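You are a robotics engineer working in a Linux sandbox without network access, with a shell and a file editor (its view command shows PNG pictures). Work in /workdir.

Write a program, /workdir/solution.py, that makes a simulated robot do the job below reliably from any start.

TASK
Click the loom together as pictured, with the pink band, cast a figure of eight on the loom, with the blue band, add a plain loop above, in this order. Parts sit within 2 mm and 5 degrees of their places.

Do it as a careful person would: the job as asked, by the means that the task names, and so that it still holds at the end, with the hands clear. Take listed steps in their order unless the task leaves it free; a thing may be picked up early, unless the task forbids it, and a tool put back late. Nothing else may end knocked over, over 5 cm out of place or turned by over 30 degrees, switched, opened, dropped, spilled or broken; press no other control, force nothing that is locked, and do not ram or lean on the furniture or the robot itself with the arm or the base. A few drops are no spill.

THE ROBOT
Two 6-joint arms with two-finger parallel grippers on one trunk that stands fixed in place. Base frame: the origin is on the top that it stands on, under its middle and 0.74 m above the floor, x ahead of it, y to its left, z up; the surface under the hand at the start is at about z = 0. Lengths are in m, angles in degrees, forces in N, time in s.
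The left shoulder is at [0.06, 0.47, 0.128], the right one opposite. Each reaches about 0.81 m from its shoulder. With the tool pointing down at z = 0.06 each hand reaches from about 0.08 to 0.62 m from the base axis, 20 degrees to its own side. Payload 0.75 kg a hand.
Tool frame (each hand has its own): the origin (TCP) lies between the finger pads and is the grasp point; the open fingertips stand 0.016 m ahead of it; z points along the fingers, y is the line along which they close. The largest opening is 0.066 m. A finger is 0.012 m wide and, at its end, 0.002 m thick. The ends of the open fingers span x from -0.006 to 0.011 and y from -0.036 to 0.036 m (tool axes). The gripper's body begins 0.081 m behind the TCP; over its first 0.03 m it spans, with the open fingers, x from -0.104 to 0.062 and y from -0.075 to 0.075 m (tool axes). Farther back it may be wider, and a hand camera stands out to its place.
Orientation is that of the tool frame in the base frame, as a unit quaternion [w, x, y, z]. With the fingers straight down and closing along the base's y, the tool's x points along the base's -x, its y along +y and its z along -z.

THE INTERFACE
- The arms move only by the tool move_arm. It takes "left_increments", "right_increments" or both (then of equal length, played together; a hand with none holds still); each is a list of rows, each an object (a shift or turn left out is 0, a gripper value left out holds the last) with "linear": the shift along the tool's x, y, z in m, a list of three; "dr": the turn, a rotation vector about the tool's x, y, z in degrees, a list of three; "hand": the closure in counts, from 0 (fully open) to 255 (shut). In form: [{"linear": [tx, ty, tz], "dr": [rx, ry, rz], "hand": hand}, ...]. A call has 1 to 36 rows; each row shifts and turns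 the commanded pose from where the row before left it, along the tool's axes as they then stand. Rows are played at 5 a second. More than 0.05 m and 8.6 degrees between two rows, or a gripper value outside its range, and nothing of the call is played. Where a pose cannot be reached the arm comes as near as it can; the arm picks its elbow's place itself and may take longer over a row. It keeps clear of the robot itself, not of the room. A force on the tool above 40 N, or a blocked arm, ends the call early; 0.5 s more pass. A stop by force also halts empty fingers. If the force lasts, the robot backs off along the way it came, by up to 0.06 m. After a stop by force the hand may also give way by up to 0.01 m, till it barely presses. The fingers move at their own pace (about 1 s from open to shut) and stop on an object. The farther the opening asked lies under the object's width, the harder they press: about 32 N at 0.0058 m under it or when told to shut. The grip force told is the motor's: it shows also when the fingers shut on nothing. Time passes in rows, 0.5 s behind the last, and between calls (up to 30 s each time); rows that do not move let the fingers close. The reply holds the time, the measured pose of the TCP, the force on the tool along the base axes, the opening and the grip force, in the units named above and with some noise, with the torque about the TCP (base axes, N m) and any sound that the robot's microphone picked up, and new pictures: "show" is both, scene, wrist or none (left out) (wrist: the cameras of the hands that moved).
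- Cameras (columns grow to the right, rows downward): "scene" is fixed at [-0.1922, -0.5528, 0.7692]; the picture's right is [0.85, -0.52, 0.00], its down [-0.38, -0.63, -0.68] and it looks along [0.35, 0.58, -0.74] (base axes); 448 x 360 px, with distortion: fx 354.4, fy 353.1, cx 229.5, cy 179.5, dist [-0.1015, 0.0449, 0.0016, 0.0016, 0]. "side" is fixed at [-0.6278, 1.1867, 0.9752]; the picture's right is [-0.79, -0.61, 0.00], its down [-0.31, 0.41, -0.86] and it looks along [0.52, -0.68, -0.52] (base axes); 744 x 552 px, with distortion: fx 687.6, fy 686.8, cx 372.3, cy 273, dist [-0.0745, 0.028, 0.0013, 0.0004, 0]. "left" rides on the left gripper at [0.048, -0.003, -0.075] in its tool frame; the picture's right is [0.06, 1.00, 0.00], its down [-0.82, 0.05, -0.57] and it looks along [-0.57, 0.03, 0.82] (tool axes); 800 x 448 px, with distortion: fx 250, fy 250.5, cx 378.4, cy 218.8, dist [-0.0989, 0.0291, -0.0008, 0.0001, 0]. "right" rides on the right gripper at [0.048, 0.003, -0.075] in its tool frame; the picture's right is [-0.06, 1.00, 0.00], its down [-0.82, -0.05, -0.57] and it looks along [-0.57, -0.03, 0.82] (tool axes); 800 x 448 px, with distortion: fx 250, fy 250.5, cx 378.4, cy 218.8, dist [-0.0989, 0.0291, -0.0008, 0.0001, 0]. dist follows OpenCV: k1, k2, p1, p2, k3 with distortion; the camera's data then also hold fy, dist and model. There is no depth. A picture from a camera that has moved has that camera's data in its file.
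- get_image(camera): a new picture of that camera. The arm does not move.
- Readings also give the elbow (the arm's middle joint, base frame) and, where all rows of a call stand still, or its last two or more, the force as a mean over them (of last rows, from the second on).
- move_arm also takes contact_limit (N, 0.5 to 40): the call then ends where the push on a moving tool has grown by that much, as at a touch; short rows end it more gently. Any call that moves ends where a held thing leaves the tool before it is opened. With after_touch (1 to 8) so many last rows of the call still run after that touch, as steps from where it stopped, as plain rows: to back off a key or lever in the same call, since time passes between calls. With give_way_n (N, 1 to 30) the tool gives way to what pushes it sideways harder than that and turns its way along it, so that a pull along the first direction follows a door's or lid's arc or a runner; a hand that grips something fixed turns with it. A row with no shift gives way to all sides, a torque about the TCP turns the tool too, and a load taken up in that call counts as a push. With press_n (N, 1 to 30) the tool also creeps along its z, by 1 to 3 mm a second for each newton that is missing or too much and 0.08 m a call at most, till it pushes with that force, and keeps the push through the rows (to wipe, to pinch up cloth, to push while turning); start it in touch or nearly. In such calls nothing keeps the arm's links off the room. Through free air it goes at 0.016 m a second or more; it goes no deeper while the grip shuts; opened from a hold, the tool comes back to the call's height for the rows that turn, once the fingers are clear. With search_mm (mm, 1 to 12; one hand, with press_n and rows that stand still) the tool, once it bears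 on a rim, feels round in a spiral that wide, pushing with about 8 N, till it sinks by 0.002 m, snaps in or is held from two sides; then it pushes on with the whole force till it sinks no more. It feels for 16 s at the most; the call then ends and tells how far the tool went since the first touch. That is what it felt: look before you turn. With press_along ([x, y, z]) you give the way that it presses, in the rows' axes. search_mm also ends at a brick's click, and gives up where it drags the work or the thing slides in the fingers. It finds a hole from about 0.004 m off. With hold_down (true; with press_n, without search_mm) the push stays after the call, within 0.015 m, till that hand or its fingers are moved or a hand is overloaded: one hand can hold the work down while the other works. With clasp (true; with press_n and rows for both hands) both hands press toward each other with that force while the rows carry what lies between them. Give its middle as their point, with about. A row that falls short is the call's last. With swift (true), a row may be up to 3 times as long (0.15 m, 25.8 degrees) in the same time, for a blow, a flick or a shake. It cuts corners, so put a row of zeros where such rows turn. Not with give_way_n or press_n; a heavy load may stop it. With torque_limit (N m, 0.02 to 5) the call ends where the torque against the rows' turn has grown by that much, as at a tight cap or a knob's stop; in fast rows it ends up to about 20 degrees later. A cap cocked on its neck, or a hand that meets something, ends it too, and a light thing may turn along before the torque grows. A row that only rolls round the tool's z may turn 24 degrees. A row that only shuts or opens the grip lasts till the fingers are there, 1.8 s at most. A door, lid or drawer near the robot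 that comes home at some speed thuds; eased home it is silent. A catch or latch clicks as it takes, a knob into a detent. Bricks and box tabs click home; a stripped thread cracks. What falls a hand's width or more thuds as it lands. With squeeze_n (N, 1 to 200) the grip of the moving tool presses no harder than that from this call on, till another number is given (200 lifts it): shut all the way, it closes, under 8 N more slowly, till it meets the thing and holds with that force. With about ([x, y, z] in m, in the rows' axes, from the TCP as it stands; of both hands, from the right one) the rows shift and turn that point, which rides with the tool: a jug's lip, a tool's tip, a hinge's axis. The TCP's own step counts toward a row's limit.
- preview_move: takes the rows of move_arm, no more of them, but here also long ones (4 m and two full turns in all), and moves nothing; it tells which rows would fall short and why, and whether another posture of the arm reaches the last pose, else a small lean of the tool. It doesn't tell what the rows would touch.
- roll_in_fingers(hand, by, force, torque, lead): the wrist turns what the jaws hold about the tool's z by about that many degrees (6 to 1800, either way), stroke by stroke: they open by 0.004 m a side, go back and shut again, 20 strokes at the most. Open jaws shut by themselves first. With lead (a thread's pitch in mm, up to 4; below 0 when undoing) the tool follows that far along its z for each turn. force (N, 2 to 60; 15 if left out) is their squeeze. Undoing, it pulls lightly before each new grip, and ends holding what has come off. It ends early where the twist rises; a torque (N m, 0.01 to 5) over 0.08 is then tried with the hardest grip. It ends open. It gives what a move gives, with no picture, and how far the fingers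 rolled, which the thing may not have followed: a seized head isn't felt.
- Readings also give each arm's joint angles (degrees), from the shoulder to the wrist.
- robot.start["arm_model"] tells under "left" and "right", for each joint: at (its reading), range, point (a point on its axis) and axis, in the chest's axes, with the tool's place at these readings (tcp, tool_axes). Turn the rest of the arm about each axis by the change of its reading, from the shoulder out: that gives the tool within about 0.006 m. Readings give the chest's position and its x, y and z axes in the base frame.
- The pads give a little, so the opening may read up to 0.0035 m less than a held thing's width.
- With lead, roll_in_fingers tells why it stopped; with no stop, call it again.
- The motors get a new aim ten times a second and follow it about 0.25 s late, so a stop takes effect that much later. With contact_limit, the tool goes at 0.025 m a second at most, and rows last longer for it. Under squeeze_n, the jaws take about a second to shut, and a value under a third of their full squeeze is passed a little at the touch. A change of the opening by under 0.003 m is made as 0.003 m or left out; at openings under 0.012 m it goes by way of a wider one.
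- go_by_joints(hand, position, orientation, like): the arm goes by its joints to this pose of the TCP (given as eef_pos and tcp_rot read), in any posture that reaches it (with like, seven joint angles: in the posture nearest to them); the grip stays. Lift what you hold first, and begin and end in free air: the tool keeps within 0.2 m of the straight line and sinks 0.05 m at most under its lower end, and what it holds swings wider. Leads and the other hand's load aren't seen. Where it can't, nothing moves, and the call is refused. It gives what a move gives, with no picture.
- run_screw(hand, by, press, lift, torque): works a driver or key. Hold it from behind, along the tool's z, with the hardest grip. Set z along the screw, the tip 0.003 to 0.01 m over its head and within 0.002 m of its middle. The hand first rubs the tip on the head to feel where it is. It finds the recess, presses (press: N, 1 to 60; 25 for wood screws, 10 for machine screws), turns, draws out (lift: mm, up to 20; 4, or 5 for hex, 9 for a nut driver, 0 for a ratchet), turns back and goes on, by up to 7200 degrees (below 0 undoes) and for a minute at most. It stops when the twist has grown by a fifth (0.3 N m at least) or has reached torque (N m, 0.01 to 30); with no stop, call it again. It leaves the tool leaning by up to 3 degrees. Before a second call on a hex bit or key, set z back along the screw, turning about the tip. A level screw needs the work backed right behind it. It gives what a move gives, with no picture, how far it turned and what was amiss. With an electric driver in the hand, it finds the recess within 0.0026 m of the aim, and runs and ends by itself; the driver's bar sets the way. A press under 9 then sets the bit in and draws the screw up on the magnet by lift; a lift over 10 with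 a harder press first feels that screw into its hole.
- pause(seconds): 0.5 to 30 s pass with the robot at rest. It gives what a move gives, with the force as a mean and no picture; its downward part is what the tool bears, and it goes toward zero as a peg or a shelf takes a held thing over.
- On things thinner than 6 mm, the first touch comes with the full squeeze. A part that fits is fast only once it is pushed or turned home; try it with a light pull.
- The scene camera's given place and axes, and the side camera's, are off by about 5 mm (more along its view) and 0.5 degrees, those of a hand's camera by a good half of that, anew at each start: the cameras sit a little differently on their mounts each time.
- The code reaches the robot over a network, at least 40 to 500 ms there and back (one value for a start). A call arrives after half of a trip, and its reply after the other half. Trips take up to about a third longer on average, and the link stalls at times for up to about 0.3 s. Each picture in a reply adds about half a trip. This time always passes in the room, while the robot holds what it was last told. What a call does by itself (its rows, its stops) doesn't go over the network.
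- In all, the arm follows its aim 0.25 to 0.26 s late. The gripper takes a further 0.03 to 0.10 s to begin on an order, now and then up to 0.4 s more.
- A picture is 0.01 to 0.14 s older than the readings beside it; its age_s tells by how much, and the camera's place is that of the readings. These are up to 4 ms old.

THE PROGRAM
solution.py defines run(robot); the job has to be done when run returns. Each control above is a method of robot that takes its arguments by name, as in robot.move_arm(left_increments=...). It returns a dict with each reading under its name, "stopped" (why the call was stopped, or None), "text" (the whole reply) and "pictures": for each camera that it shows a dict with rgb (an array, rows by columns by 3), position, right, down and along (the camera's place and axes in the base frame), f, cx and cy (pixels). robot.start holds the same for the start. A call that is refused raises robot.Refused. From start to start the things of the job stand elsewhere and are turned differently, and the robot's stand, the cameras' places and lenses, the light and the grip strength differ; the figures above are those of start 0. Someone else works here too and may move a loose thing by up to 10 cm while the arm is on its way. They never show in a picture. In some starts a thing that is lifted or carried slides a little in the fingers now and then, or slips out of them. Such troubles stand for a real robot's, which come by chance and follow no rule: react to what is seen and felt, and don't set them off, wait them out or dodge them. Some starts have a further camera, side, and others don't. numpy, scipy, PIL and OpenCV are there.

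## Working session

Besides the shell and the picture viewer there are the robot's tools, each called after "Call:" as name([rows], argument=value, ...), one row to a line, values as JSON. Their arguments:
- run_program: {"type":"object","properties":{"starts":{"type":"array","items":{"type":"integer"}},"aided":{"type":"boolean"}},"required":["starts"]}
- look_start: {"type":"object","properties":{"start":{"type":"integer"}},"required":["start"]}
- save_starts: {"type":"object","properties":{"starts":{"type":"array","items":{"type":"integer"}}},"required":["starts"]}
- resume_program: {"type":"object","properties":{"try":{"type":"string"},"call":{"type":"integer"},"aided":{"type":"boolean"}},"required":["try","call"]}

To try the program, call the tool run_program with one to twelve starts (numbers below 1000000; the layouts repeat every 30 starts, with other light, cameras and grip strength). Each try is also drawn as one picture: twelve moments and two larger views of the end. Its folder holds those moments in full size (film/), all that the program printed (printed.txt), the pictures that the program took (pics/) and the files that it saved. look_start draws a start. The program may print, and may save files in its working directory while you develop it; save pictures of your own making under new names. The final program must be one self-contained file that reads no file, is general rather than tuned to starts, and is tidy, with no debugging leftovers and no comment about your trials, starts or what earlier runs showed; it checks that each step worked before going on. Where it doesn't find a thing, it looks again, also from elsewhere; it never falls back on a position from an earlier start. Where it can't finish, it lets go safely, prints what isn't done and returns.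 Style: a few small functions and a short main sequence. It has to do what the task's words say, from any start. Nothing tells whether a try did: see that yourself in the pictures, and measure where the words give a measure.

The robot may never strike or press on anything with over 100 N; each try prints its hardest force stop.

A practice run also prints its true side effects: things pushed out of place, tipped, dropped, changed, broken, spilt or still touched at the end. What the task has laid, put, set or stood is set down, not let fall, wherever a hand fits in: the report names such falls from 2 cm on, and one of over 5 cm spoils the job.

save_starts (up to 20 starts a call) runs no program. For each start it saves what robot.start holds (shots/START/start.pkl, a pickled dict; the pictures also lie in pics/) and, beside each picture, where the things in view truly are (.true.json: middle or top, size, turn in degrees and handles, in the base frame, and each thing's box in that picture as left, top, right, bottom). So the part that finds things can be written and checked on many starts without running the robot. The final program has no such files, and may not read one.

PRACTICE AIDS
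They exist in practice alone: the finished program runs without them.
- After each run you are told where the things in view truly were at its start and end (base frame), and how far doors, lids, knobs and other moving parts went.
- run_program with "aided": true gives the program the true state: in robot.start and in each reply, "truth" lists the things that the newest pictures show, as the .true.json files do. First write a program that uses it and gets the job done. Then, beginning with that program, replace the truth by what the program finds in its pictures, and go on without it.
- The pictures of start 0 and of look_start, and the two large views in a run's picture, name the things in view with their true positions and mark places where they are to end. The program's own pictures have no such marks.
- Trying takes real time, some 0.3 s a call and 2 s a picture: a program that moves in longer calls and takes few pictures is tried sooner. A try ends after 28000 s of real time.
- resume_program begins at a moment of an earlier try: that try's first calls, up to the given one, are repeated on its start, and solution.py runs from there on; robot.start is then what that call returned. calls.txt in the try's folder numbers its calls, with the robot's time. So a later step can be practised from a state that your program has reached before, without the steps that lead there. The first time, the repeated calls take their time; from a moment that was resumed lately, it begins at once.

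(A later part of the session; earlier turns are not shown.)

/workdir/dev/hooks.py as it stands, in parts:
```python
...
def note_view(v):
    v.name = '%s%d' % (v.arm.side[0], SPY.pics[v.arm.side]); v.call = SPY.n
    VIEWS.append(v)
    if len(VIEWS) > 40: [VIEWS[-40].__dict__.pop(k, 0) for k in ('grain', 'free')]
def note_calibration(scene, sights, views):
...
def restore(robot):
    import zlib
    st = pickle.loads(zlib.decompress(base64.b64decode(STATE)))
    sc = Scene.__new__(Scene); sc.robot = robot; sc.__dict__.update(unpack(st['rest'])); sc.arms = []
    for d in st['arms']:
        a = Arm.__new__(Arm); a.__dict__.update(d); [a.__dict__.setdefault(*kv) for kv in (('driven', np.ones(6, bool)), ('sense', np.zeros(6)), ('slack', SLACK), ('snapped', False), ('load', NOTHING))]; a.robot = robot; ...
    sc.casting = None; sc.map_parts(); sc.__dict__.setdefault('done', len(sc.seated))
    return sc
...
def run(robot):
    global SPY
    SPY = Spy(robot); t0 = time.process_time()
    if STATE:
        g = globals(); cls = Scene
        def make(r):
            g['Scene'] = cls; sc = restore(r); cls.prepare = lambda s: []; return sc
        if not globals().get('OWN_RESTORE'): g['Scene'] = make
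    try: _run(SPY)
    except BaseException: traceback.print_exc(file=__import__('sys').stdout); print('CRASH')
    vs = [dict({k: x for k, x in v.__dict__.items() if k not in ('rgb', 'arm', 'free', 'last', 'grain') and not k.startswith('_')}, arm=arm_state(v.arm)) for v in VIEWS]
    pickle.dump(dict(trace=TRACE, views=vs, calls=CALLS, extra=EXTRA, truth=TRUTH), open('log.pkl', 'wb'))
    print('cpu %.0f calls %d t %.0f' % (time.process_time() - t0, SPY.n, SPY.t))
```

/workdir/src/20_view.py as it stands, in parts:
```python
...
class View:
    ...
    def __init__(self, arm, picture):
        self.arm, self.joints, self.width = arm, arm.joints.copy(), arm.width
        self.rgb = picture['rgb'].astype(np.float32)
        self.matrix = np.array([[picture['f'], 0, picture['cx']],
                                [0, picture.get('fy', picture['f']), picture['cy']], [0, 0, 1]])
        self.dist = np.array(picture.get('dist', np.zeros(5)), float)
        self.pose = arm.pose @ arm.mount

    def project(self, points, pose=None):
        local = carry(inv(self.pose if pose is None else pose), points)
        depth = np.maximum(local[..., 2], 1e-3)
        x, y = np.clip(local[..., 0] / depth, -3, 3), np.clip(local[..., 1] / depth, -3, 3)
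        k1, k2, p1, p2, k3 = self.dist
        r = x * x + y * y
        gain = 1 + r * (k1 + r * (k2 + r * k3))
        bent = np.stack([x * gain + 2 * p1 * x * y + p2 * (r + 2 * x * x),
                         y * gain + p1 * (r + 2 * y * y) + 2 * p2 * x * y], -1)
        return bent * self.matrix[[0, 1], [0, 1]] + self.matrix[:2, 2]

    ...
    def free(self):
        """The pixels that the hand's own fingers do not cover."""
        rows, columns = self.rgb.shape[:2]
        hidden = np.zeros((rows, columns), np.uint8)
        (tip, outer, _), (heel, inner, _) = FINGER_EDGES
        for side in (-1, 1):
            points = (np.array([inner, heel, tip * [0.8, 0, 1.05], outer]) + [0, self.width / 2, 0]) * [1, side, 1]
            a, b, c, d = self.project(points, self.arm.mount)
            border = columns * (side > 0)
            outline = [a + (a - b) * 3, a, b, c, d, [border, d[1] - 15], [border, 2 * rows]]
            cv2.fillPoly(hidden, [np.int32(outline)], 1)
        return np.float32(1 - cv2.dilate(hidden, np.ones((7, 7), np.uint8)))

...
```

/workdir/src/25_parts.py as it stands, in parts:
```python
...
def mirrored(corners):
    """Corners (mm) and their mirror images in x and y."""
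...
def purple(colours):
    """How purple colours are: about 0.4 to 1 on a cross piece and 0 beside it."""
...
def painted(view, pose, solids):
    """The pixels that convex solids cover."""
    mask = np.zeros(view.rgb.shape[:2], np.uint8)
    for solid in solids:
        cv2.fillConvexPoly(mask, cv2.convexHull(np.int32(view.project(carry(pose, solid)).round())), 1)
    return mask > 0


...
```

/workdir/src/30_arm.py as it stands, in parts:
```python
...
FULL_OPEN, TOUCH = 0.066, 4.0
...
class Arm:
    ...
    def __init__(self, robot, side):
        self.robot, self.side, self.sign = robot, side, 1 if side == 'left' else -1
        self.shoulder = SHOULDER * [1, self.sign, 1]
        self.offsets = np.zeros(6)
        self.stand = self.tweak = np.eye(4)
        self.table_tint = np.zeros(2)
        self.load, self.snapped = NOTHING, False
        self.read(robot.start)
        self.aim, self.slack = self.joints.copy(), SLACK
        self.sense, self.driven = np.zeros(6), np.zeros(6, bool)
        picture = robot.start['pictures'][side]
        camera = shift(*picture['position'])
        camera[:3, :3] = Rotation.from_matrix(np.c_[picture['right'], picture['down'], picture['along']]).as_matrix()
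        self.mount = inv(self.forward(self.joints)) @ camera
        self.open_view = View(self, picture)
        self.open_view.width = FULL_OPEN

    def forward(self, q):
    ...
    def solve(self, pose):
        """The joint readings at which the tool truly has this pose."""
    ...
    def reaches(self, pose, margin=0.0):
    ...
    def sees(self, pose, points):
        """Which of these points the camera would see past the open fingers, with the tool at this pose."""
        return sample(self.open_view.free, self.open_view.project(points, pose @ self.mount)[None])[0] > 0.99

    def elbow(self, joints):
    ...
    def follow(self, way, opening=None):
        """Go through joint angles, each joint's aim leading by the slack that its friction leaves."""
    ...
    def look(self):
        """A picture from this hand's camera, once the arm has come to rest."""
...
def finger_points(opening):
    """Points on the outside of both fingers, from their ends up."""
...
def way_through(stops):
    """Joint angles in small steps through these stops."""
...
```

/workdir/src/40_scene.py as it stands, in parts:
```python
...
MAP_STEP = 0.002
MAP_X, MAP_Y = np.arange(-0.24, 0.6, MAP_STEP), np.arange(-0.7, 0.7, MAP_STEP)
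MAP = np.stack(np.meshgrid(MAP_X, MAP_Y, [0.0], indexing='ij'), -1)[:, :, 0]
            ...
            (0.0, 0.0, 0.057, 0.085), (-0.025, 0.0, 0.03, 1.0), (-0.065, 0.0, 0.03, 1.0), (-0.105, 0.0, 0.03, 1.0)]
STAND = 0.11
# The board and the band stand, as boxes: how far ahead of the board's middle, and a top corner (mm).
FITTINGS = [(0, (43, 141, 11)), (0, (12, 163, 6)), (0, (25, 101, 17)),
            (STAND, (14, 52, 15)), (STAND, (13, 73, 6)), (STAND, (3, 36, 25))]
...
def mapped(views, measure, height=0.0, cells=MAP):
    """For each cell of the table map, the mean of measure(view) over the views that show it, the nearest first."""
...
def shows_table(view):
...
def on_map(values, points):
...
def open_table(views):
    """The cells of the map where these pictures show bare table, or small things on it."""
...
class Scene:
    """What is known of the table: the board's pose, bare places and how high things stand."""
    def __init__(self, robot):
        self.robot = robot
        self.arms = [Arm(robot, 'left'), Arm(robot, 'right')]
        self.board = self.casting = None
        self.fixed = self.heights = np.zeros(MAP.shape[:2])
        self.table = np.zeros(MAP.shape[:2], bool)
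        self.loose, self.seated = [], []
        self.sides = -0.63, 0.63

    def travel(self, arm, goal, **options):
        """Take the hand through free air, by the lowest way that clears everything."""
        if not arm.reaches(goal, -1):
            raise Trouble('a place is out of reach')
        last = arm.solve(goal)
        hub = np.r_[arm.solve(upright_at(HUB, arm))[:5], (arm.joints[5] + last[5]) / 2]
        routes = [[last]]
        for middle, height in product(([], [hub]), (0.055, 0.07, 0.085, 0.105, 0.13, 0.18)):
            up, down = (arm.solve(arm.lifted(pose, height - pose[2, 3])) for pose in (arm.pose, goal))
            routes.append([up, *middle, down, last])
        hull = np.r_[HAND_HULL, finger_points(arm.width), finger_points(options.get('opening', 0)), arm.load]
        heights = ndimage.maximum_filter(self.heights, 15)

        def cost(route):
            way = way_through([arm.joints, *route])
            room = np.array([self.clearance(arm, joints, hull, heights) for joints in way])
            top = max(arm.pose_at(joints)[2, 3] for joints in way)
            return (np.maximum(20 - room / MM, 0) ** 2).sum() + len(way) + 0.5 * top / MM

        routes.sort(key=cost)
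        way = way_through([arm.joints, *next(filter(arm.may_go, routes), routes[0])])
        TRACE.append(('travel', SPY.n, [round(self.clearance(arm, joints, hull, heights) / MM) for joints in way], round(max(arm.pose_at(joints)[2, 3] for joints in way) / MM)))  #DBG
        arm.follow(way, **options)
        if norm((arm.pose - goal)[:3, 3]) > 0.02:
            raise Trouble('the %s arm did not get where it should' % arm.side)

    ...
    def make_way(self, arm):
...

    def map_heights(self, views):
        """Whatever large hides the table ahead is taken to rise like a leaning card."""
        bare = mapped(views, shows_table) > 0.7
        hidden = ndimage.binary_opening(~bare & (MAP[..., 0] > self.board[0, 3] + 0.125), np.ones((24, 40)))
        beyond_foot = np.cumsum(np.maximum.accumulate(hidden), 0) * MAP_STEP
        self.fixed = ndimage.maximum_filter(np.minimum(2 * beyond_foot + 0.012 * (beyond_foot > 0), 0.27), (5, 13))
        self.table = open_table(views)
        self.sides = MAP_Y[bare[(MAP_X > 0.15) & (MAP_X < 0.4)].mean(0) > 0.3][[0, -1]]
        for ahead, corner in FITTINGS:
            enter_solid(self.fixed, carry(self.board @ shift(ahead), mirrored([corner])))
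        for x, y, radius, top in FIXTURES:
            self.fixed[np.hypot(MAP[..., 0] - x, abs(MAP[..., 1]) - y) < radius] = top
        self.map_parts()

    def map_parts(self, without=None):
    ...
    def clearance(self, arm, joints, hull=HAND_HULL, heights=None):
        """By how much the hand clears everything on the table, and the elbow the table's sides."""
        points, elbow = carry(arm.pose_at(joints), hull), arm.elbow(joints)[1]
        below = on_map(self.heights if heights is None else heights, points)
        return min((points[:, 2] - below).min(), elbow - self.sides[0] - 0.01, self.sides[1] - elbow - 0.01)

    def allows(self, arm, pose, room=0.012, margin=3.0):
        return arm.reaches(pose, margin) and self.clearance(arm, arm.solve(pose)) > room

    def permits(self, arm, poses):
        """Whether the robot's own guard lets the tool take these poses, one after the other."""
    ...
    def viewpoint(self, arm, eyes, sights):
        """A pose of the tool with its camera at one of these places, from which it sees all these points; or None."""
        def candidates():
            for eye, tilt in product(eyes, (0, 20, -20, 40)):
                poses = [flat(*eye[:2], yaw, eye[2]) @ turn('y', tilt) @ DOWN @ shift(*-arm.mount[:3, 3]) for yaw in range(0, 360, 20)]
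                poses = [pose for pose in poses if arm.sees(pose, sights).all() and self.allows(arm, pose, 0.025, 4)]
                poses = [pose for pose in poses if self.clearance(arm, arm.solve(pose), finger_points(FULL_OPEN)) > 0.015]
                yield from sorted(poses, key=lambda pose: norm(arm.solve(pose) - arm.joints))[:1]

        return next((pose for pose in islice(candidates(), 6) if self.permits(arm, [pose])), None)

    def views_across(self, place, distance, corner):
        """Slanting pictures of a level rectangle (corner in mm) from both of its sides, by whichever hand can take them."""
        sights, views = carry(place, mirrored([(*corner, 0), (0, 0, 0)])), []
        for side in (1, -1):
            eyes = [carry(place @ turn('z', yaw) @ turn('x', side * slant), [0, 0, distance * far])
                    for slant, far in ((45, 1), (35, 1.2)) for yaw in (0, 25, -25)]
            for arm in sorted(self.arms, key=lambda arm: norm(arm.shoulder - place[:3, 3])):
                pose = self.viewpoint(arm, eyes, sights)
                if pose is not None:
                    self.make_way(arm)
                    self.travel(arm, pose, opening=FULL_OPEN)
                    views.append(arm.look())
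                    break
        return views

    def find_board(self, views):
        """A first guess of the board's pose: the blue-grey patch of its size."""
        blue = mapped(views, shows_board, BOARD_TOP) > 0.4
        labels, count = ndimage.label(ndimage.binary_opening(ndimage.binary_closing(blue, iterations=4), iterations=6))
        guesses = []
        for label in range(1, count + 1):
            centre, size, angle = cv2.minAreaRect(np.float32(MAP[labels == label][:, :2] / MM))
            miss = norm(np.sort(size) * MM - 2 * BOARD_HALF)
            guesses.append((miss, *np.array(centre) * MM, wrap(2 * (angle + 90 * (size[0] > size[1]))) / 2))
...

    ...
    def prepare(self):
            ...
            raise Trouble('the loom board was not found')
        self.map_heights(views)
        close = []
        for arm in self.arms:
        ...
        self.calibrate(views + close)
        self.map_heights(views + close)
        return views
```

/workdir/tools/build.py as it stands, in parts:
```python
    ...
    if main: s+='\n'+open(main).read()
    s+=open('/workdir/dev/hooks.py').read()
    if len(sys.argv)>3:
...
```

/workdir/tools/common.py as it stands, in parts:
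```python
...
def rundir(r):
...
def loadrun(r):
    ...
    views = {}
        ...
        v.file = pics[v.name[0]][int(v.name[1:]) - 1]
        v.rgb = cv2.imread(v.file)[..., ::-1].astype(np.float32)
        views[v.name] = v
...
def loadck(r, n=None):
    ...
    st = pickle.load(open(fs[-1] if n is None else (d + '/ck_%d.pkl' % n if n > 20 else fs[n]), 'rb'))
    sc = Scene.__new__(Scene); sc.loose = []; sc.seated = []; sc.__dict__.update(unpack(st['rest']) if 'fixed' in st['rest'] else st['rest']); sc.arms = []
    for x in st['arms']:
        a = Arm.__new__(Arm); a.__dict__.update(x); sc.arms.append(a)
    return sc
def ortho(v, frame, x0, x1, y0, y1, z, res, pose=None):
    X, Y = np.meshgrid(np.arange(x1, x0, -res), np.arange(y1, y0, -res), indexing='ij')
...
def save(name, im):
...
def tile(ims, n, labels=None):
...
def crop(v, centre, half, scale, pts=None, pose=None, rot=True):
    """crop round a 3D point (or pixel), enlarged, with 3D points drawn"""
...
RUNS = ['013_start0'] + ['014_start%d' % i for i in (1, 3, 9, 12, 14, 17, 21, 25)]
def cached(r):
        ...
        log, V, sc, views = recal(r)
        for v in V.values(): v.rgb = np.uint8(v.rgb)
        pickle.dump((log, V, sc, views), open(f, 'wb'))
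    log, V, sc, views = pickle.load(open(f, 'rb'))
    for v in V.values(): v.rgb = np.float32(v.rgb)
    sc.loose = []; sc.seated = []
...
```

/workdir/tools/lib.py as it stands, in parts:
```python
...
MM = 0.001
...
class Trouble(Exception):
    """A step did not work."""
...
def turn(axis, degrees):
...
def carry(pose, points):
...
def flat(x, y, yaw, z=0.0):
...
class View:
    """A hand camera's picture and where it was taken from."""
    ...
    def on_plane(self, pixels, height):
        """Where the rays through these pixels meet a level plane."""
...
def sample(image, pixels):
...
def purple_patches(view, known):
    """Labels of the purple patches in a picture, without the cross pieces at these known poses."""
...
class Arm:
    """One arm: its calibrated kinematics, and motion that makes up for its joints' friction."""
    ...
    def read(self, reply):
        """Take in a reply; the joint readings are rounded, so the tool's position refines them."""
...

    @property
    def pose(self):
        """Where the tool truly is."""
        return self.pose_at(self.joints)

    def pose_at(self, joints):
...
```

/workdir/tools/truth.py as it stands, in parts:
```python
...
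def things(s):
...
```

View /workdir/v/a.png

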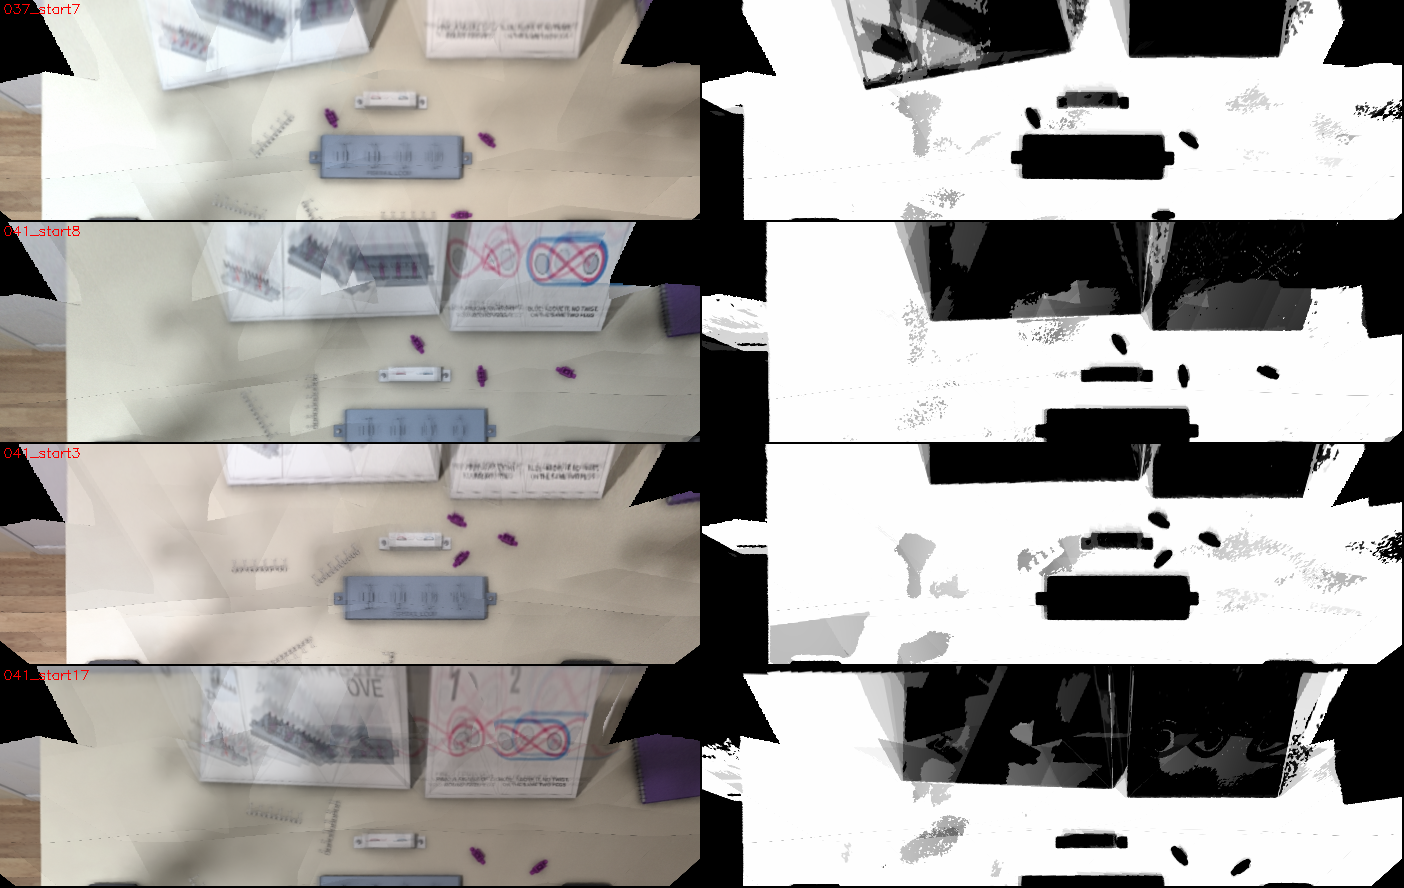

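```bash
cd /workdir; cp -r src src_bak4; python - <<'E'
import re
p='src/40_scene.py'; s=open(p).read()
a=s.index('    def map_heights(self, views):'); b=s.index('        for ahead, corner in FITTINGS:')
s=s[:a]+'''    def map_heights(self, views):
        """Behind any wide edge beyond the band stand, something is taken to rise like a leaning card."""
        ahead, aside, _ = np.moveaxis(carry(inv(self.board), MAP), -1, 0)
        edges = (mapped(views, shows_table) < 0.5) & (ahead > STAND + 0.04 * (abs(aside) < 0.1))
        edges &= ~ndimage.binary_dilation(mapped(views, lambda view: purple(view.rgb)) > 0.1, iterations=3)
        hidden = ndimage.binary_opening(np.maximum.accumulate(edges | (ahead > 0.25)), np.ones((1, 60)))
        beyond_foot = np.cumsum(hidden, 0) * MAP_STEP
        self.fixed = ndimage.maximum_filter(np.minimum(2 * beyond_foot + 0.012 * hidden, 0.27), (5, 13))
        self.fixed[-1] = self.fixed[abs(aside) > TABLE_HALF] = self.fixed[:, [0, -1]] = 1
        self.table, self.middle = open_table(views), self.board[1, 3]
'''+s[b:]
s=s.replace("STAND = 0.11\n","TABLE_HALF, STAND = 0.68, 0.11\n")
s=s.replace("        self.sides = -0.63, 0.63\n","        self.middle = 0.0\n")
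s=s.replace('''        return min((points[:, 2] - below).min(), elbow - self.sides[0] - 0.01, self.sides[1] - elbow - 0.01)''','''        return min((points[:, 2] - below).min(), TABLE_HALF - abs(elbow - self.middle))''')
s=s.replace("        self.map_heights(views + close)\n","        self.map_heights(views)\n")
open(p,'w').write(s)
p='src/20_view.py'; s=open(p).read()
s=s.replace("        self.rgb = picture['rgb'].astype(np.float32)\n","        self.picture = picture['rgb']\n")
s=s.replace("    def project(self, points, pose=None):","    @property\n    def rgb(self):\n        return np.float32(self.picture)\n\n    def project(self, points, pose=None):")
s=s.replace("self.rgb.shape[:2]","self.picture.shape[:2]").replace("view.rgb.shape","view.picture.shape")
open(p,'w').write(s)
p='src/25_parts.py'; s=open(p).read()
s=s.replace("view.rgb.shape","view.picture.shape")
open(p,'w').write(s)
p='dev/hooks.py'; s=open(p).read()
s=s.replace("if k not in ('rgb', 'arm',","if k not in ('picture', 'arm',").replace("if len(VIEWS) > 40: [VIEWS[-40].__dict__.pop(k, 0) for k in ('grain', 'free')]","if len(VIEWS) > 34: [VIEWS[-5].__dict__.pop(k, 0) for k in ('grain', 'free', 'last')]")
s=s.replace("sc.casting = None; sc.map_parts();","sc.casting = None; sc.map_parts(); sc.__dict__.setdefault('middle', sc.board[1, 3]); sc.__dict__.setdefault('failed', []);")
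open(p,'w').write(s)
p='tools/common.py'; s=open(p).read()
s=s.replace("v.rgb = cv2.imread(v.file)[..., ::-1].astype(np.float32)","v.picture = cv2.imread(v.file)[..., ::-1].copy()")
s=s.replace("        for v in V.values(): v.rgb = np.uint8(v.rgb)\n","").replace("for v in V.values(): v.rgb = np.float32(v.rgb)","for v in V.values(): v.picture = v.__dict__.pop('rgb') if 'rgb' in v.__dict__ else v.picture")
s=s.replace("    sc.loose = []; sc.seated = []\n    return log, V, sc, views","    sc.loose = []; sc.seated = []; sc.failed = []; sc.middle = sc.board[1, 3]\n    return log, V, sc, views")
s=s.replace("        a = Arm.__new__(Arm); a.__dict__.update(x); sc.arms.append(a)\n","        a = Arm.__new__(Arm); a.__dict__.update(x); sc.arms.append(a)\n    sc.__dict__.setdefault('failed', []); sc.middle = sc.board[1, 3]\n")
open(p,'w').write(s)
E
python tools/build.py lib
cat > tools/t66.py <<'E'
from common import *
from truth import things
ims=[];L=[]
for r in sorted(glob.glob('/workdir/runs/041*')+glob.glob('/workdir/runs/037*')+glob.glob('/workdir/runs/036*'))+RUNS:
    r=os.path.basename(r)
    if not os.path.exists(rundir(r)+'/log.pkl'): continue
    T=things(int(r.split('start')[1]))
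    if r in RUNS: log,V,sc,views=cached(r)
    else:
        log,V=loadrun(r); sc=Scene.__new__(Scene); sc.loose=sc.seated=[]; sc.board=flat(*[t for t in T if t['name']=='loom board'][0]['centre'][:2],0)
    sc.map_heights(list(V.values())[:12]); worst=[]
    im=np.dstack([np.clip(sc.fixed/0.27,0,1)*200+55*(sc.fixed>0),sc.table*90,0*sc.table]).astype(np.uint8)
    for t in T:
        F=flat(*t['centre'][:2],t.get('yaw',t.get('turn')))
        if t['name'][:4] in('cast','leaf'):
            a,c,h=t['size']; P=carry(F,np.array([[u*a/2,-c/2+v*h/1.75,v*h] for u in np.linspace(-1,1,30) for v in np.linspace(0,1,12)]))
            worst.append(round((P[:,2]-on_map(sc.fixed,P)).max()/MM))
        elif t['name'] in('cross piece','peg bar'):
            P=carry(F,mirrored([(21 if t['name'][0]=='c' else 54,12,0),(0,20,0)]))
            if on_map(sc.fixed,P).max()>0.026 and t['centre'][0]>sc.board[0,3]: worst.append((t['name'],t['centre'][:2],round(on_map(sc.fixed,P).max()/MM)))
    print(r,worst)
    ims.append(cv2.resize(im[::-1,::-1][:250],None,fx=0.4,fy=0.4,interpolation=cv2.INTER_AREA)); L.append(r); del V
save('a',tile(ims,5,L))
E
python tools/t66.py
```

```text
036_start1 [0]
036_start2 [0, 4]
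036_start3 [0, 0]
036_start4 [-16, 0]
036_start5 [-20, 0]AttributeError: 'NoneType' object has no attribute 'radians'

The above exception was the direct cause of the following exception:

Traceback (most recent call last):
  File "/workdir/tools/t66.py", line 14, in <module>
    F=flat(*t['centre'][:2],t.get('yaw',t.get('turn')))
  File "/workdir/tools/lib.py", line 63, in flat
    return shift(x, y, z) @ turn('z', yaw)
                            ~~~~^^^^^^^^^^
  File "/workdir/tools/lib.py", line 38, in turn
    pose[i, i] = pose[j, j] = np.cos(np.radians(degrees))
                                     ~~~~~~~~~~^^^^^^^^^
TypeError: loop of ufunc does not support argument 0 of type NoneType which has no callable radians method
```

View /workdir/v/a.png

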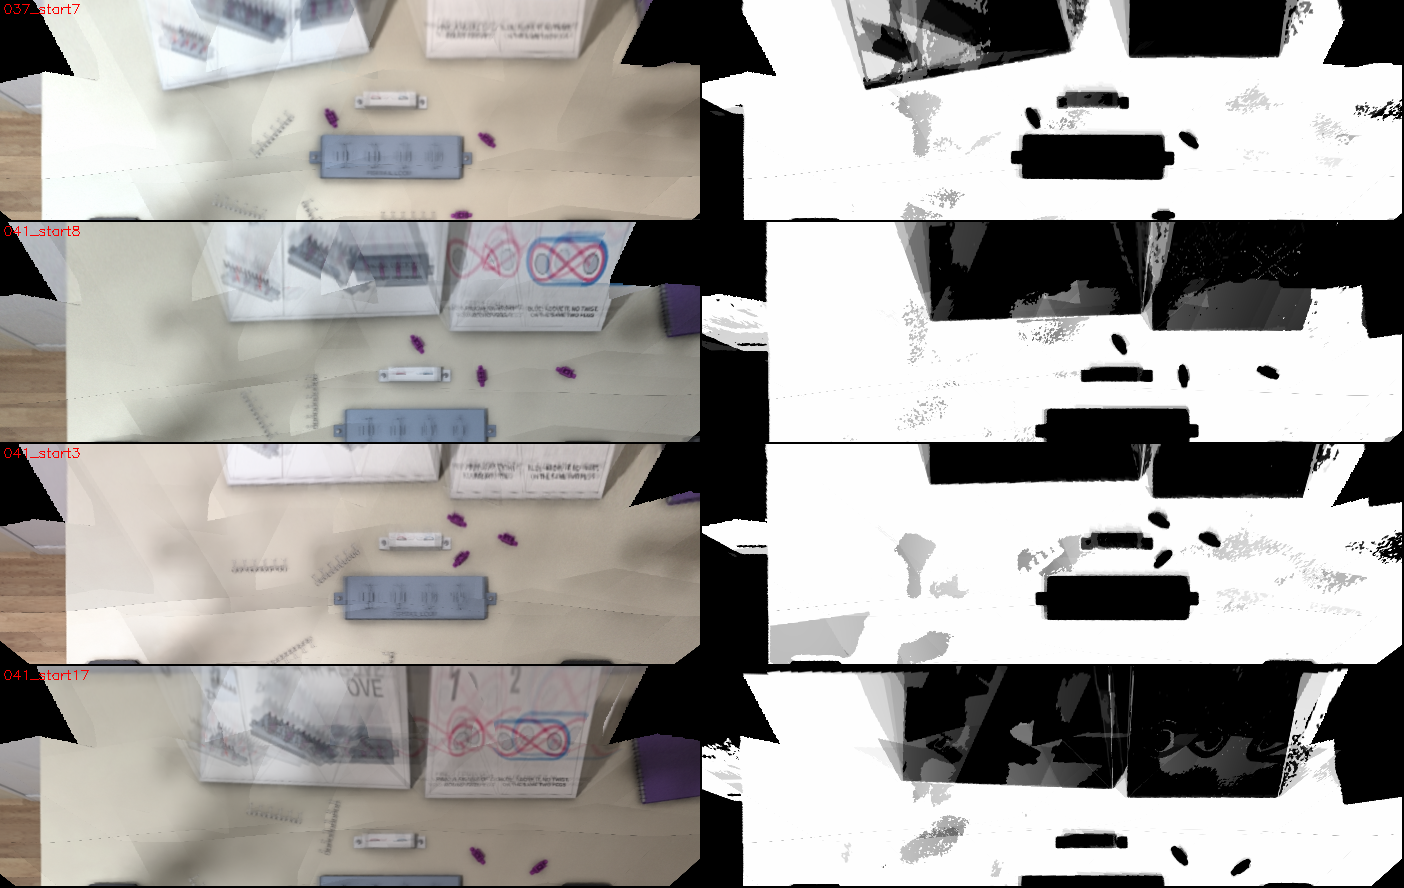

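```bash
cd /workdir; sed -i "s/t.get('yaw',t.get('turn')))\$/t.get('yaw',t.get('turn')) or 0)/" tools/t66.py; python tools/t66.py 2>&1 | tr '\n' ';' | cut -c1-2500
```

```text
036_start1 [0];036_start2 [0, 4];036_start3 [0, 0];036_start4 [-16, 0];036_start5 [-20, 0];036_start6 [0, 0];037_start1 [0];037_start2 [0, 0];037_start3 [0, 0];037_start4 [-16, 0];037_start5 [-20, 0];037_start7 [-16, 197];041_start0 [-16, 17];041_start10 [0, 37];041_start11 [0, 0];041_start17 [0, 0];041_start3 [0, 0];041_start4 [-16, 0];041_start5 [-20, 0];041_start6 [0, 0];041_start8 [-20];041_start9 [-16, 0];013_start0 [-16, 0];014_start1 [0];014_start3 [0, 0];014_start9 [-16, 0];014_start12 [0, 0];014_start14 [0, 0];014_start17 [0, 0];014_start21 [0, 0];014_start25 [0, 0];
```

View /workdir/v/a.png

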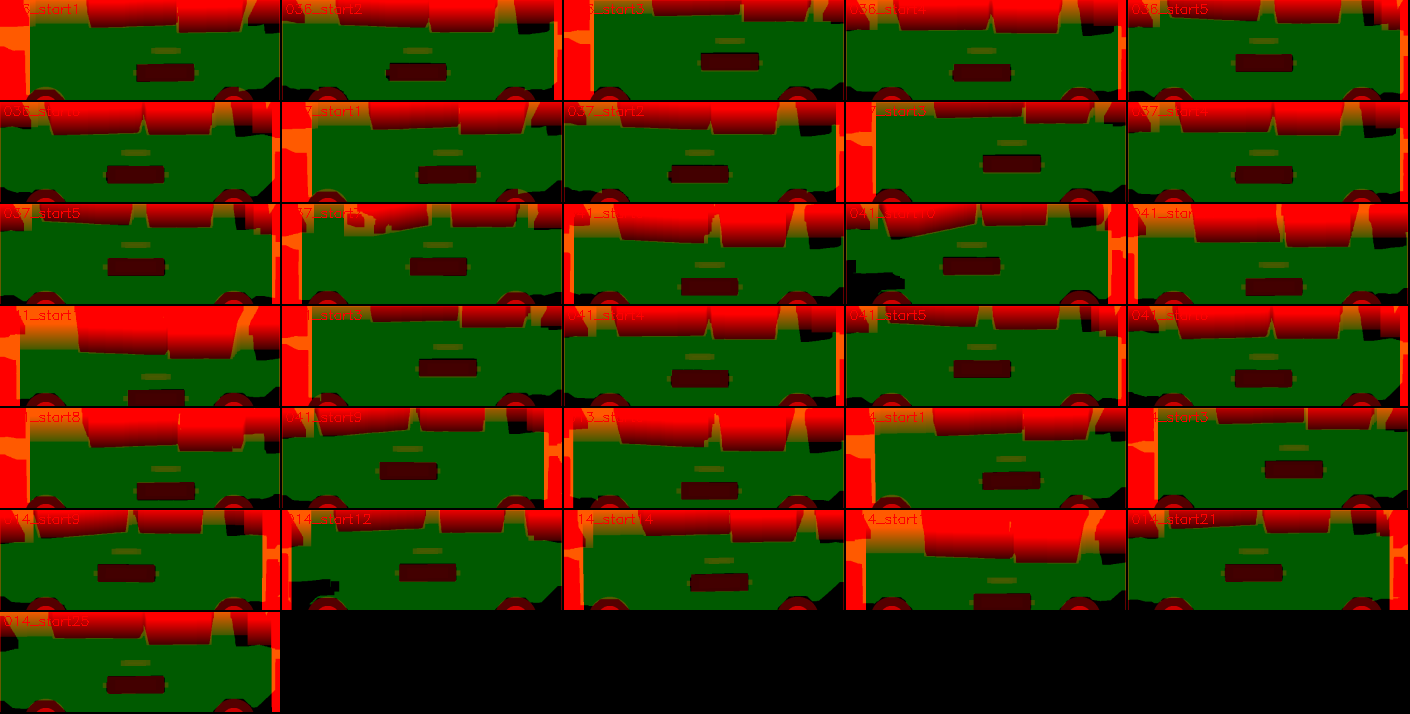

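```bash
cd /workdir; python - <<'E'
p='src/40_scene.py'; s=open(p).read()
a=s.index("        ahead, aside, _ = np.moveaxis"); b=s.index('        for ahead, corner in FITTINGS:')
s=s[:a]+'''        ahead, aside, _ = np.moveaxis(carry(inv(self.board), MAP), -1, 0)
        edges = mapped(views, lambda view: ndimage.minimum_filter(shows_table(view), 3) | (purple(view.rgb) > 0.1)) < 0.6
        behind = np.maximum.accumulate(edges & (ahead > STAND + 0.04 * (abs(aside) < 0.1)) | (ahead > 0.25))
        hidden = ndimage.binary_opening(ndimage.maximum_filter(behind, (1, 9)), np.ones((1, 90)))
        self.fixed = ndimage.maximum_filter(np.minimum(2 * np.cumsum(hidden, 0) * MAP_STEP + 0.012 * hidden, 0.27), 5)
        self.sides = [side * max(TABLE_HALF + side * self.board[1, 3], 0.62) for side in (-1, 1)]
        self.fixed[-1] = self.fixed[:, (MAP_Y < max(self.sides[0], MAP_Y[1])) | (MAP_Y > min(self.sides[1], MAP_Y[-2]))] = 1
        self.table = open_table(views)
'''+s[b:]
s=s.replace("        self.middle = 0.0\n","        self.sides = -0.62, 0.62\n")
s=s.replace("TABLE_HALF - abs(elbow - self.middle))","elbow - self.sides[0], self.sides[1] - elbow)")
open(p,'w').write(s)
E
python tools/build.py lib; python tools/t66.py 2>&1 | tr '\n' ';' | cut -c1-2500
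```

```text
036_start1 [0];036_start2 [0, 0];036_start3 [0, 0];036_start4 [-24, 0];036_start5 [-28, 0];036_start6 [0, -20];037_start1 [0];037_start2 [0, 0];037_start3 [0, 0];037_start4 [-24, -5];037_start5 [-28, 0];037_start7 [-24, 149];041_start0 [-24, 0];041_start10 [0, 32];041_start11 [-5, -20];041_start17 [0, -16];041_start3 [0, 0];041_start4 [-24, 0];041_start5 [-28, 0];041_start6 [0, -20];041_start8 [-24];041_start9 [-24, 0];013_start0 [-20, 0];014_start1 [0];014_start3 [0, 0];014_start9 [-24, 0];014_start12 [0, -20];014_start14 [0, -16];014_start17 [0, -16];014_start21 [0, -20];014_start25 [-16, -16];
```

View /workdir/v/a.png

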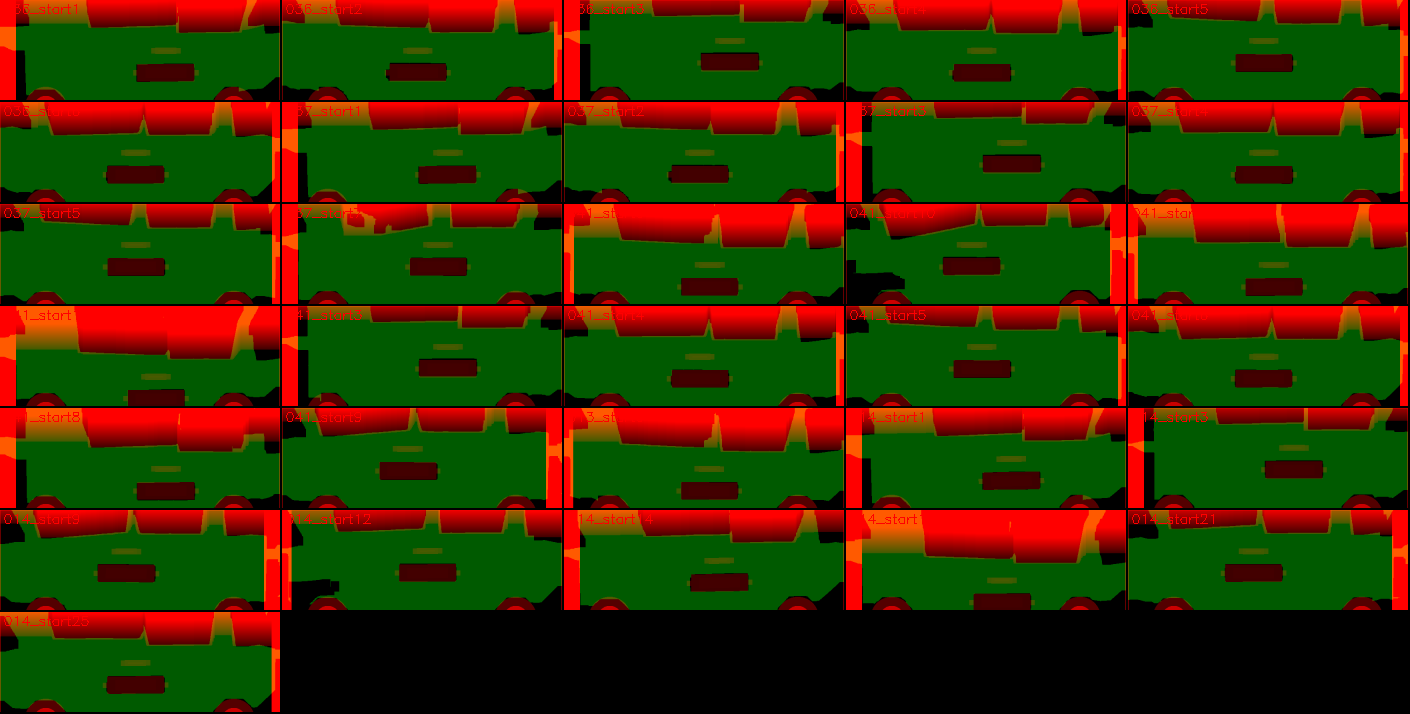

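```bash
cd /workdir; python - <<'E'
p='src/40_scene.py'; s=open(p).read()
s=s.replace("+ 0.012 * hidden, 0.27), 5)","+ 0.012 * hidden, 0.27), (3, 29))")
s=s.replace('''        arm.follow(way, **options)
        if norm((arm.pose - goal)[:3, 3]) > 0.02:
''','''        if len(way) > 7:
            arm.follow(way_through([arm.joints, *way[:-4]]), **options)
            way, options = way_through([arm.joints, *way[-4:]]), {}
        arm.follow(way, **options)
        TRACE.append(('arrived', SPY.n, (arm.pose - goal)[:3, 3] / MM))  #DBG
        if norm((arm.pose - goal)[:3, 3]) > 0.025:
''')
s=s.replace('''        """Take the hand through free air, by the lowest way that clears everything."""''','''        """Take the hand through free air by the lowest way that clears everything, taking new aim near its end."""''')
a=s.index("    def views_across("); b=s.index("    def find_board(")
s=s[:a]+'''    def views_across(self, place, distance, corner, first=None):
        """Slanting pictures of a level rectangle (corner in mm) from both of its sides, by whichever hand can take them."""
        sights, views = carry(place, mirrored([(*corner, 0), (0, 0, 0)])), []
        for side in (1, -1):
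            eyes = [carry(place @ turn('z', yaw) @ turn('x', side * slant), [0, 0, distance * far])
                    for slant, far in ((45, 1), (35, 1.2), (20, 1.2)) for yaw in (0, 25, -25)]
            for arm in sorted(self.arms, key=lambda arm: norm(arm.shoulder - place[:3, 3]) * (arm is not first)):
                with suppress(Trouble):
                    pose = self.viewpoint(arm, eyes, sights)
                    self.make_way(arm)
                    self.travel(arm, pose, opening=FULL_OPEN)
                    views.append(arm.look())
                    break
        return views

'''+s[b:]
s=s.replace('''from which it sees all these points; or None."""''','''from which it sees all these points."""''')
s=s.replace('''        return next((pose for pose in islice(candidates(), 6) if self.permits(arm, [pose])), None)
''','''        for pose in islice(candidates(), 6):
            if self.permits(arm, [pose]):
                return pose
        raise Trouble('a place cannot be looked at')
''')
s=s.replace("self.allows(arm, pose, 0.025, 4)]","self.allows(arm, pose, 0.035, 4)]").replace("finger_points(FULL_OPEN)) > 0.015]","finger_points(FULL_OPEN)) > 0.025]")
s=s.replace("        self.loose, self.seated = [], []\n","        self.loose, self.seated, self.failed = [], [], []\n")
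s=s.replace('''        return arm.reaches(pose, margin) and self.clearance(arm, arm.solve(pose)) > room
''','''        """Whether the hand can take a pose, unless things went wrong there twice."""
        failures = sum(hand is arm and norm((pose - place)[:3] * [0.1, 0.1, 0.1, 1]) < 0.05 for hand, place in self.failed)
        return failures < 2 and arm.reaches(pose, margin) and self.clearance(arm, arm.solve(pose)) > room
''')
open(p,'w').write(s)
p='src/30_arm.py'; s=open(p).read()
s=s.replace('''        self.open_view = View(self, picture)
        self.open_view.width = FULL_OPEN
''','''        self.open_view = View(self, picture)
        self.open_view.width = FULL_OPEN
''')
s=s.replace('''        """Which of these points the camera would see past the open fingers, with the tool at this pose."""
        return sample(self.open_view.free, self.open_view.project(points, pose @ self.mount)[None])[0] > 0.99
''','''        """Which of these points the camera would see well clear of the open fingers, with the tool at this pose."""
        pixels = self.open_view.project(points, pose @ self.mount)
        return sample(self.open_view.free, pixels[:, None] + [[12, 12], [12, -12], [-12, 12], [-12, -12]]).min(1) > 0.99
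''')
open(p,'w').write(s)
E
python tools/build.py lib; python tools/t66.py 2>&1 | tr '\n' ';' | cut -c1-2500
cat > tools/t67.py <<'E'
"""the cross recognitions of run 041: what does each view give"""
from common import *
import re
for d in sorted(glob.glob('/workdir/runs/041*')):
    r=os.path.basename(d)
    if not os.path.exists(d+'/log.pkl'): continue
    log,V=loadrun(r); lines=open(d+'/dbg.txt').read().split('\n')
    for a,b in zip(lines,lines[1:]):
        if a.startswith('  recognise') and '[[' not in a and 'None' in b:
            names=re.findall(r"'(\w+)'",a); xy=np.array(re.findall(r'[-\d.]+',b)[:2],float)*MM; o=[]
            for n in names:
                v=V[n]; P=purple_patches(v,[]); px=v.project(np.r_[xy,0.004]); ins=ndimage.binary_erosion(v.free,iterations=2); best=None
                for rows,cols in ndimage.value_indices(P,ignore_value=0).values():
                    dd=np.hypot(cols.mean()-px[0],rows.mean()-px[1])
                    if len(rows)>30 and (best is None or dd<best[0]):
                        sp=v.on_plane(np.c_[cols,rows],0.004)[:,:2]; best=(round(dd),len(rows),bool(ins[rows,cols].all()),(np.sqrt(np.linalg.eigvalsh(np.cov(sp.T)))/MM).round(1).tolist())
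                o.append((n,px.round().tolist(),best))
            print(r[4:],xy/MM,o)
E
python tools/t67.py | cut -c1-220 | head -40
```

```text
036_start1 [0];036_start2 [0, 0];036_start3 [0, 0];036_start4 [-20, 0];036_start5 [-24, 0];036_start6 [0, -16];037_start1 [0];037_start2 [0, 0];037_start3 [0, 0];037_start4 [-20, 0];037_start5 [-24, 0];037_start7 [-20, 48];041_start0 [-20, 0];041_start10 [0, 48];041_start11 [-5, -16];041_start17 [0, 0];041_start3 [0, 0];041_start4 [-20, 0];041_start5 [-24, 0];041_start6 [0, -16];041_start8 [-20];041_start9 [-20, 4];013_start0 [-16, 0];014_start1 [0];014_start3 [0, 0];014_start9 [-24, 4];014_start12 [0, -16];014_start14 [0, -16];014_start17 [0, 0];014_start21 [0, -16];014_start25 [0, 0];
start0 [349.37 -40.19] [('r17', [224.0, 136.0], (187, 758, True, [4.8, 10.4])), ('r18', [380.0, 262.0], (71, 640, True, [7.2, 9.8]))]
start0 [ 250.62 -189.24] [('r19', [187.0, 109.0], (2, 2279, True, [5.7, 10.0])), ('r20', [394.0, 256.0], (7, 858, True, [5.5, 7.9]))]
start10 [410.82 -22.78] [('r21', [569.0, 100.0], (15, 2577, True, [5.8, 10.0])), ('r22', [369.0, 266.0], (3, 875, True, [5.5, 8.0]))]
start11 [ 225.32 -298.32] [('r17', [129.0, 108.0], (5, 3398, True, [5.8, 9.9])), ('r18', [372.0, 261.0], (6, 161, True, [2.3, 4.6]))]
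start17 [ 218.69 -257.33] [('r15', [363.0, 263.0], (3, 1144, True, [5.6, 9.7])), ('r16', [418.0, 257.0], (3, 830, True, [5.4, 7.7]))]
start17 [  31.14 -282.17] [('r17', [346.0, 259.0], (3, 1130, True, [5.6, 9.8])), ('r18', [560.0, 96.0], (188, 3132, False, [3.9, 10.2]))]
start17 [ 116.49 -327.59] [('r23', [350.0, 259.0], (3, 1093, True, [5.6, 9.8])), ('r24', [539.0, 117.0], (2, 1131, True, [5.9, 5.9]))]
start17 [ 219.83 -255.19] [('r47', [419.0, 257.0], (2, 1138, True, [5.6, 9.8])), ('r48', [420.0, 258.0], (7, 867, True, [5.4, 7.8]))]
start17 [ 116.35 -329.04] [('r53', [344.0, 260.0], (4, 1193, True, [5.7, 9.9])), ('r54', [535.0, 121.0], (0, 1016, True, [5.8, 6.0]))]
start17 [ 219.84 -255.32] [('r75', [422.0, 255.0], (2, 1134, True, [5.7, 9.8])), ('r76', [424.0, 253.0], (6, 874, True, [5.3, 7.8]))]
start17 [ 116.27 -329.64] [('r81', [350.0, 256.0], (5, 1149, True, [5.6, 9.9])), ('r82', [535.0, 118.0], (2, 967, True, [6.0, 6.1]))]
start17 [ 218.55 -256.97] [('r105', [420.0, 260.0], (3, 1137, True, [5.6, 9.7])), ('r106', [415.0, 256.0], (4, 829, True, [5.3, 7.8]))]
start17 [136.23 -36.73] [('r109', [356.0, 261.0], (28, 1302, True, [7.7, 11.8])), ('r110', [548.0, 119.0], (3, 2817, True, [6.9, 11.6]))]
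start17 [ 218.67 -258.18] [('r140', [412.0, 261.0], (5, 1134, True, [5.6, 9.7])), ('r141', [413.0, 255.0], (3, 814, True, [5.3, 7.6]))]
start17 [ 218.58 -257.76] [('r163', [419.0, 260.0], (4, 1133, True, [5.6, 9.8])), ('r164', [416.0, 258.0], (4, 811, True, [5.3, 7.7]))]
start3 [ 443.28 -214.48] [('r21', [217.0, 128.0], (8, 1342, True, [5.5, 7.3])), ('r22', [376.0, 356.0], (1, 1410, True, [5.7, 9.7]))]
start3 [ 444.66 -218.56] [('r61', [359.0, 217.0], (4, 330, True, [5.2, 5.6])), ('r62', [374.0, 360.0], (8, 1418, True, [5.7, 9.7]))]
start3 [ 444.38 -217.97] [('r76', [359.0, 213.0], (3, 292, True, [5.3, 6.0])), ('r77', [373.0, 359.0], (7, 1409, True, [5.6, 9.7]))]
start5 [ 423.94 -177.3 ] [('r19', [223.0, 142.0], (11, 1339, True, [5.5, 7.7])), ('r20', [137.0, 113.0], (1, 3106, True, [5.8, 9.9]))]
start6 [  39.91 -152.97] [('r15', [400.0, 264.0], (4, 1199, True, [5.5, 9.7])), ('r16', [621.0, 100.0], (7, 2347, True, [5.8, 7.8]))]
start6 [387.1   86.03] [('l15', [386.0, 278.0], (7, 1158, True, [5.7, 9.7])), ('l16', [453.0, 170.0], (7, 1136, False, [5.3, 9.9]))]
start8 [  90.94 -176.28] [('r19', [339.0, 258.0], (4, 1185, True, [5.6, 9.9])), ('r20', [459.0, 154.0], (4, 962, False, [5.5, 7.8]))]
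start9 [ 265.05 -158.29] [('r19', [340.0, 262.0], (4, 1095, True, [5.6, 9.7])), ('r20', [402.0, 264.0], (7, 751, True, [5.4, 7.3]))]
```

```bash
cd /workdir; cat > tools/t68.py <<'E'
from common import *
ims=[];L=[]
for r,items in (('041_start17',(('r16',418,257),('r24',539,117))),('041_start3',(('r61',359,217),('r21',217,128))),('041_start11',(('r18',372,261),)),('041_start9',(('r20',402,264),)),('041_start0',(('r20',394,256),))):
    log,V=loadrun(r)
    for n,x,y in items:
        v=V[n]; ims.append(crop(v,(x,y),(45,30),2.5)); L.append(r[4:]+n)
        v.picture=np.dstack([np.clip(purple(cv2.blur(v.rgb,(3,3))),0,0.5)*500]*3); ims.append(crop(v,(x,y),(45,30),2.5)); L.append('')
save('a',tile(ims,4,L))
E
python tools/t68.py
```

```text
(no output)
```

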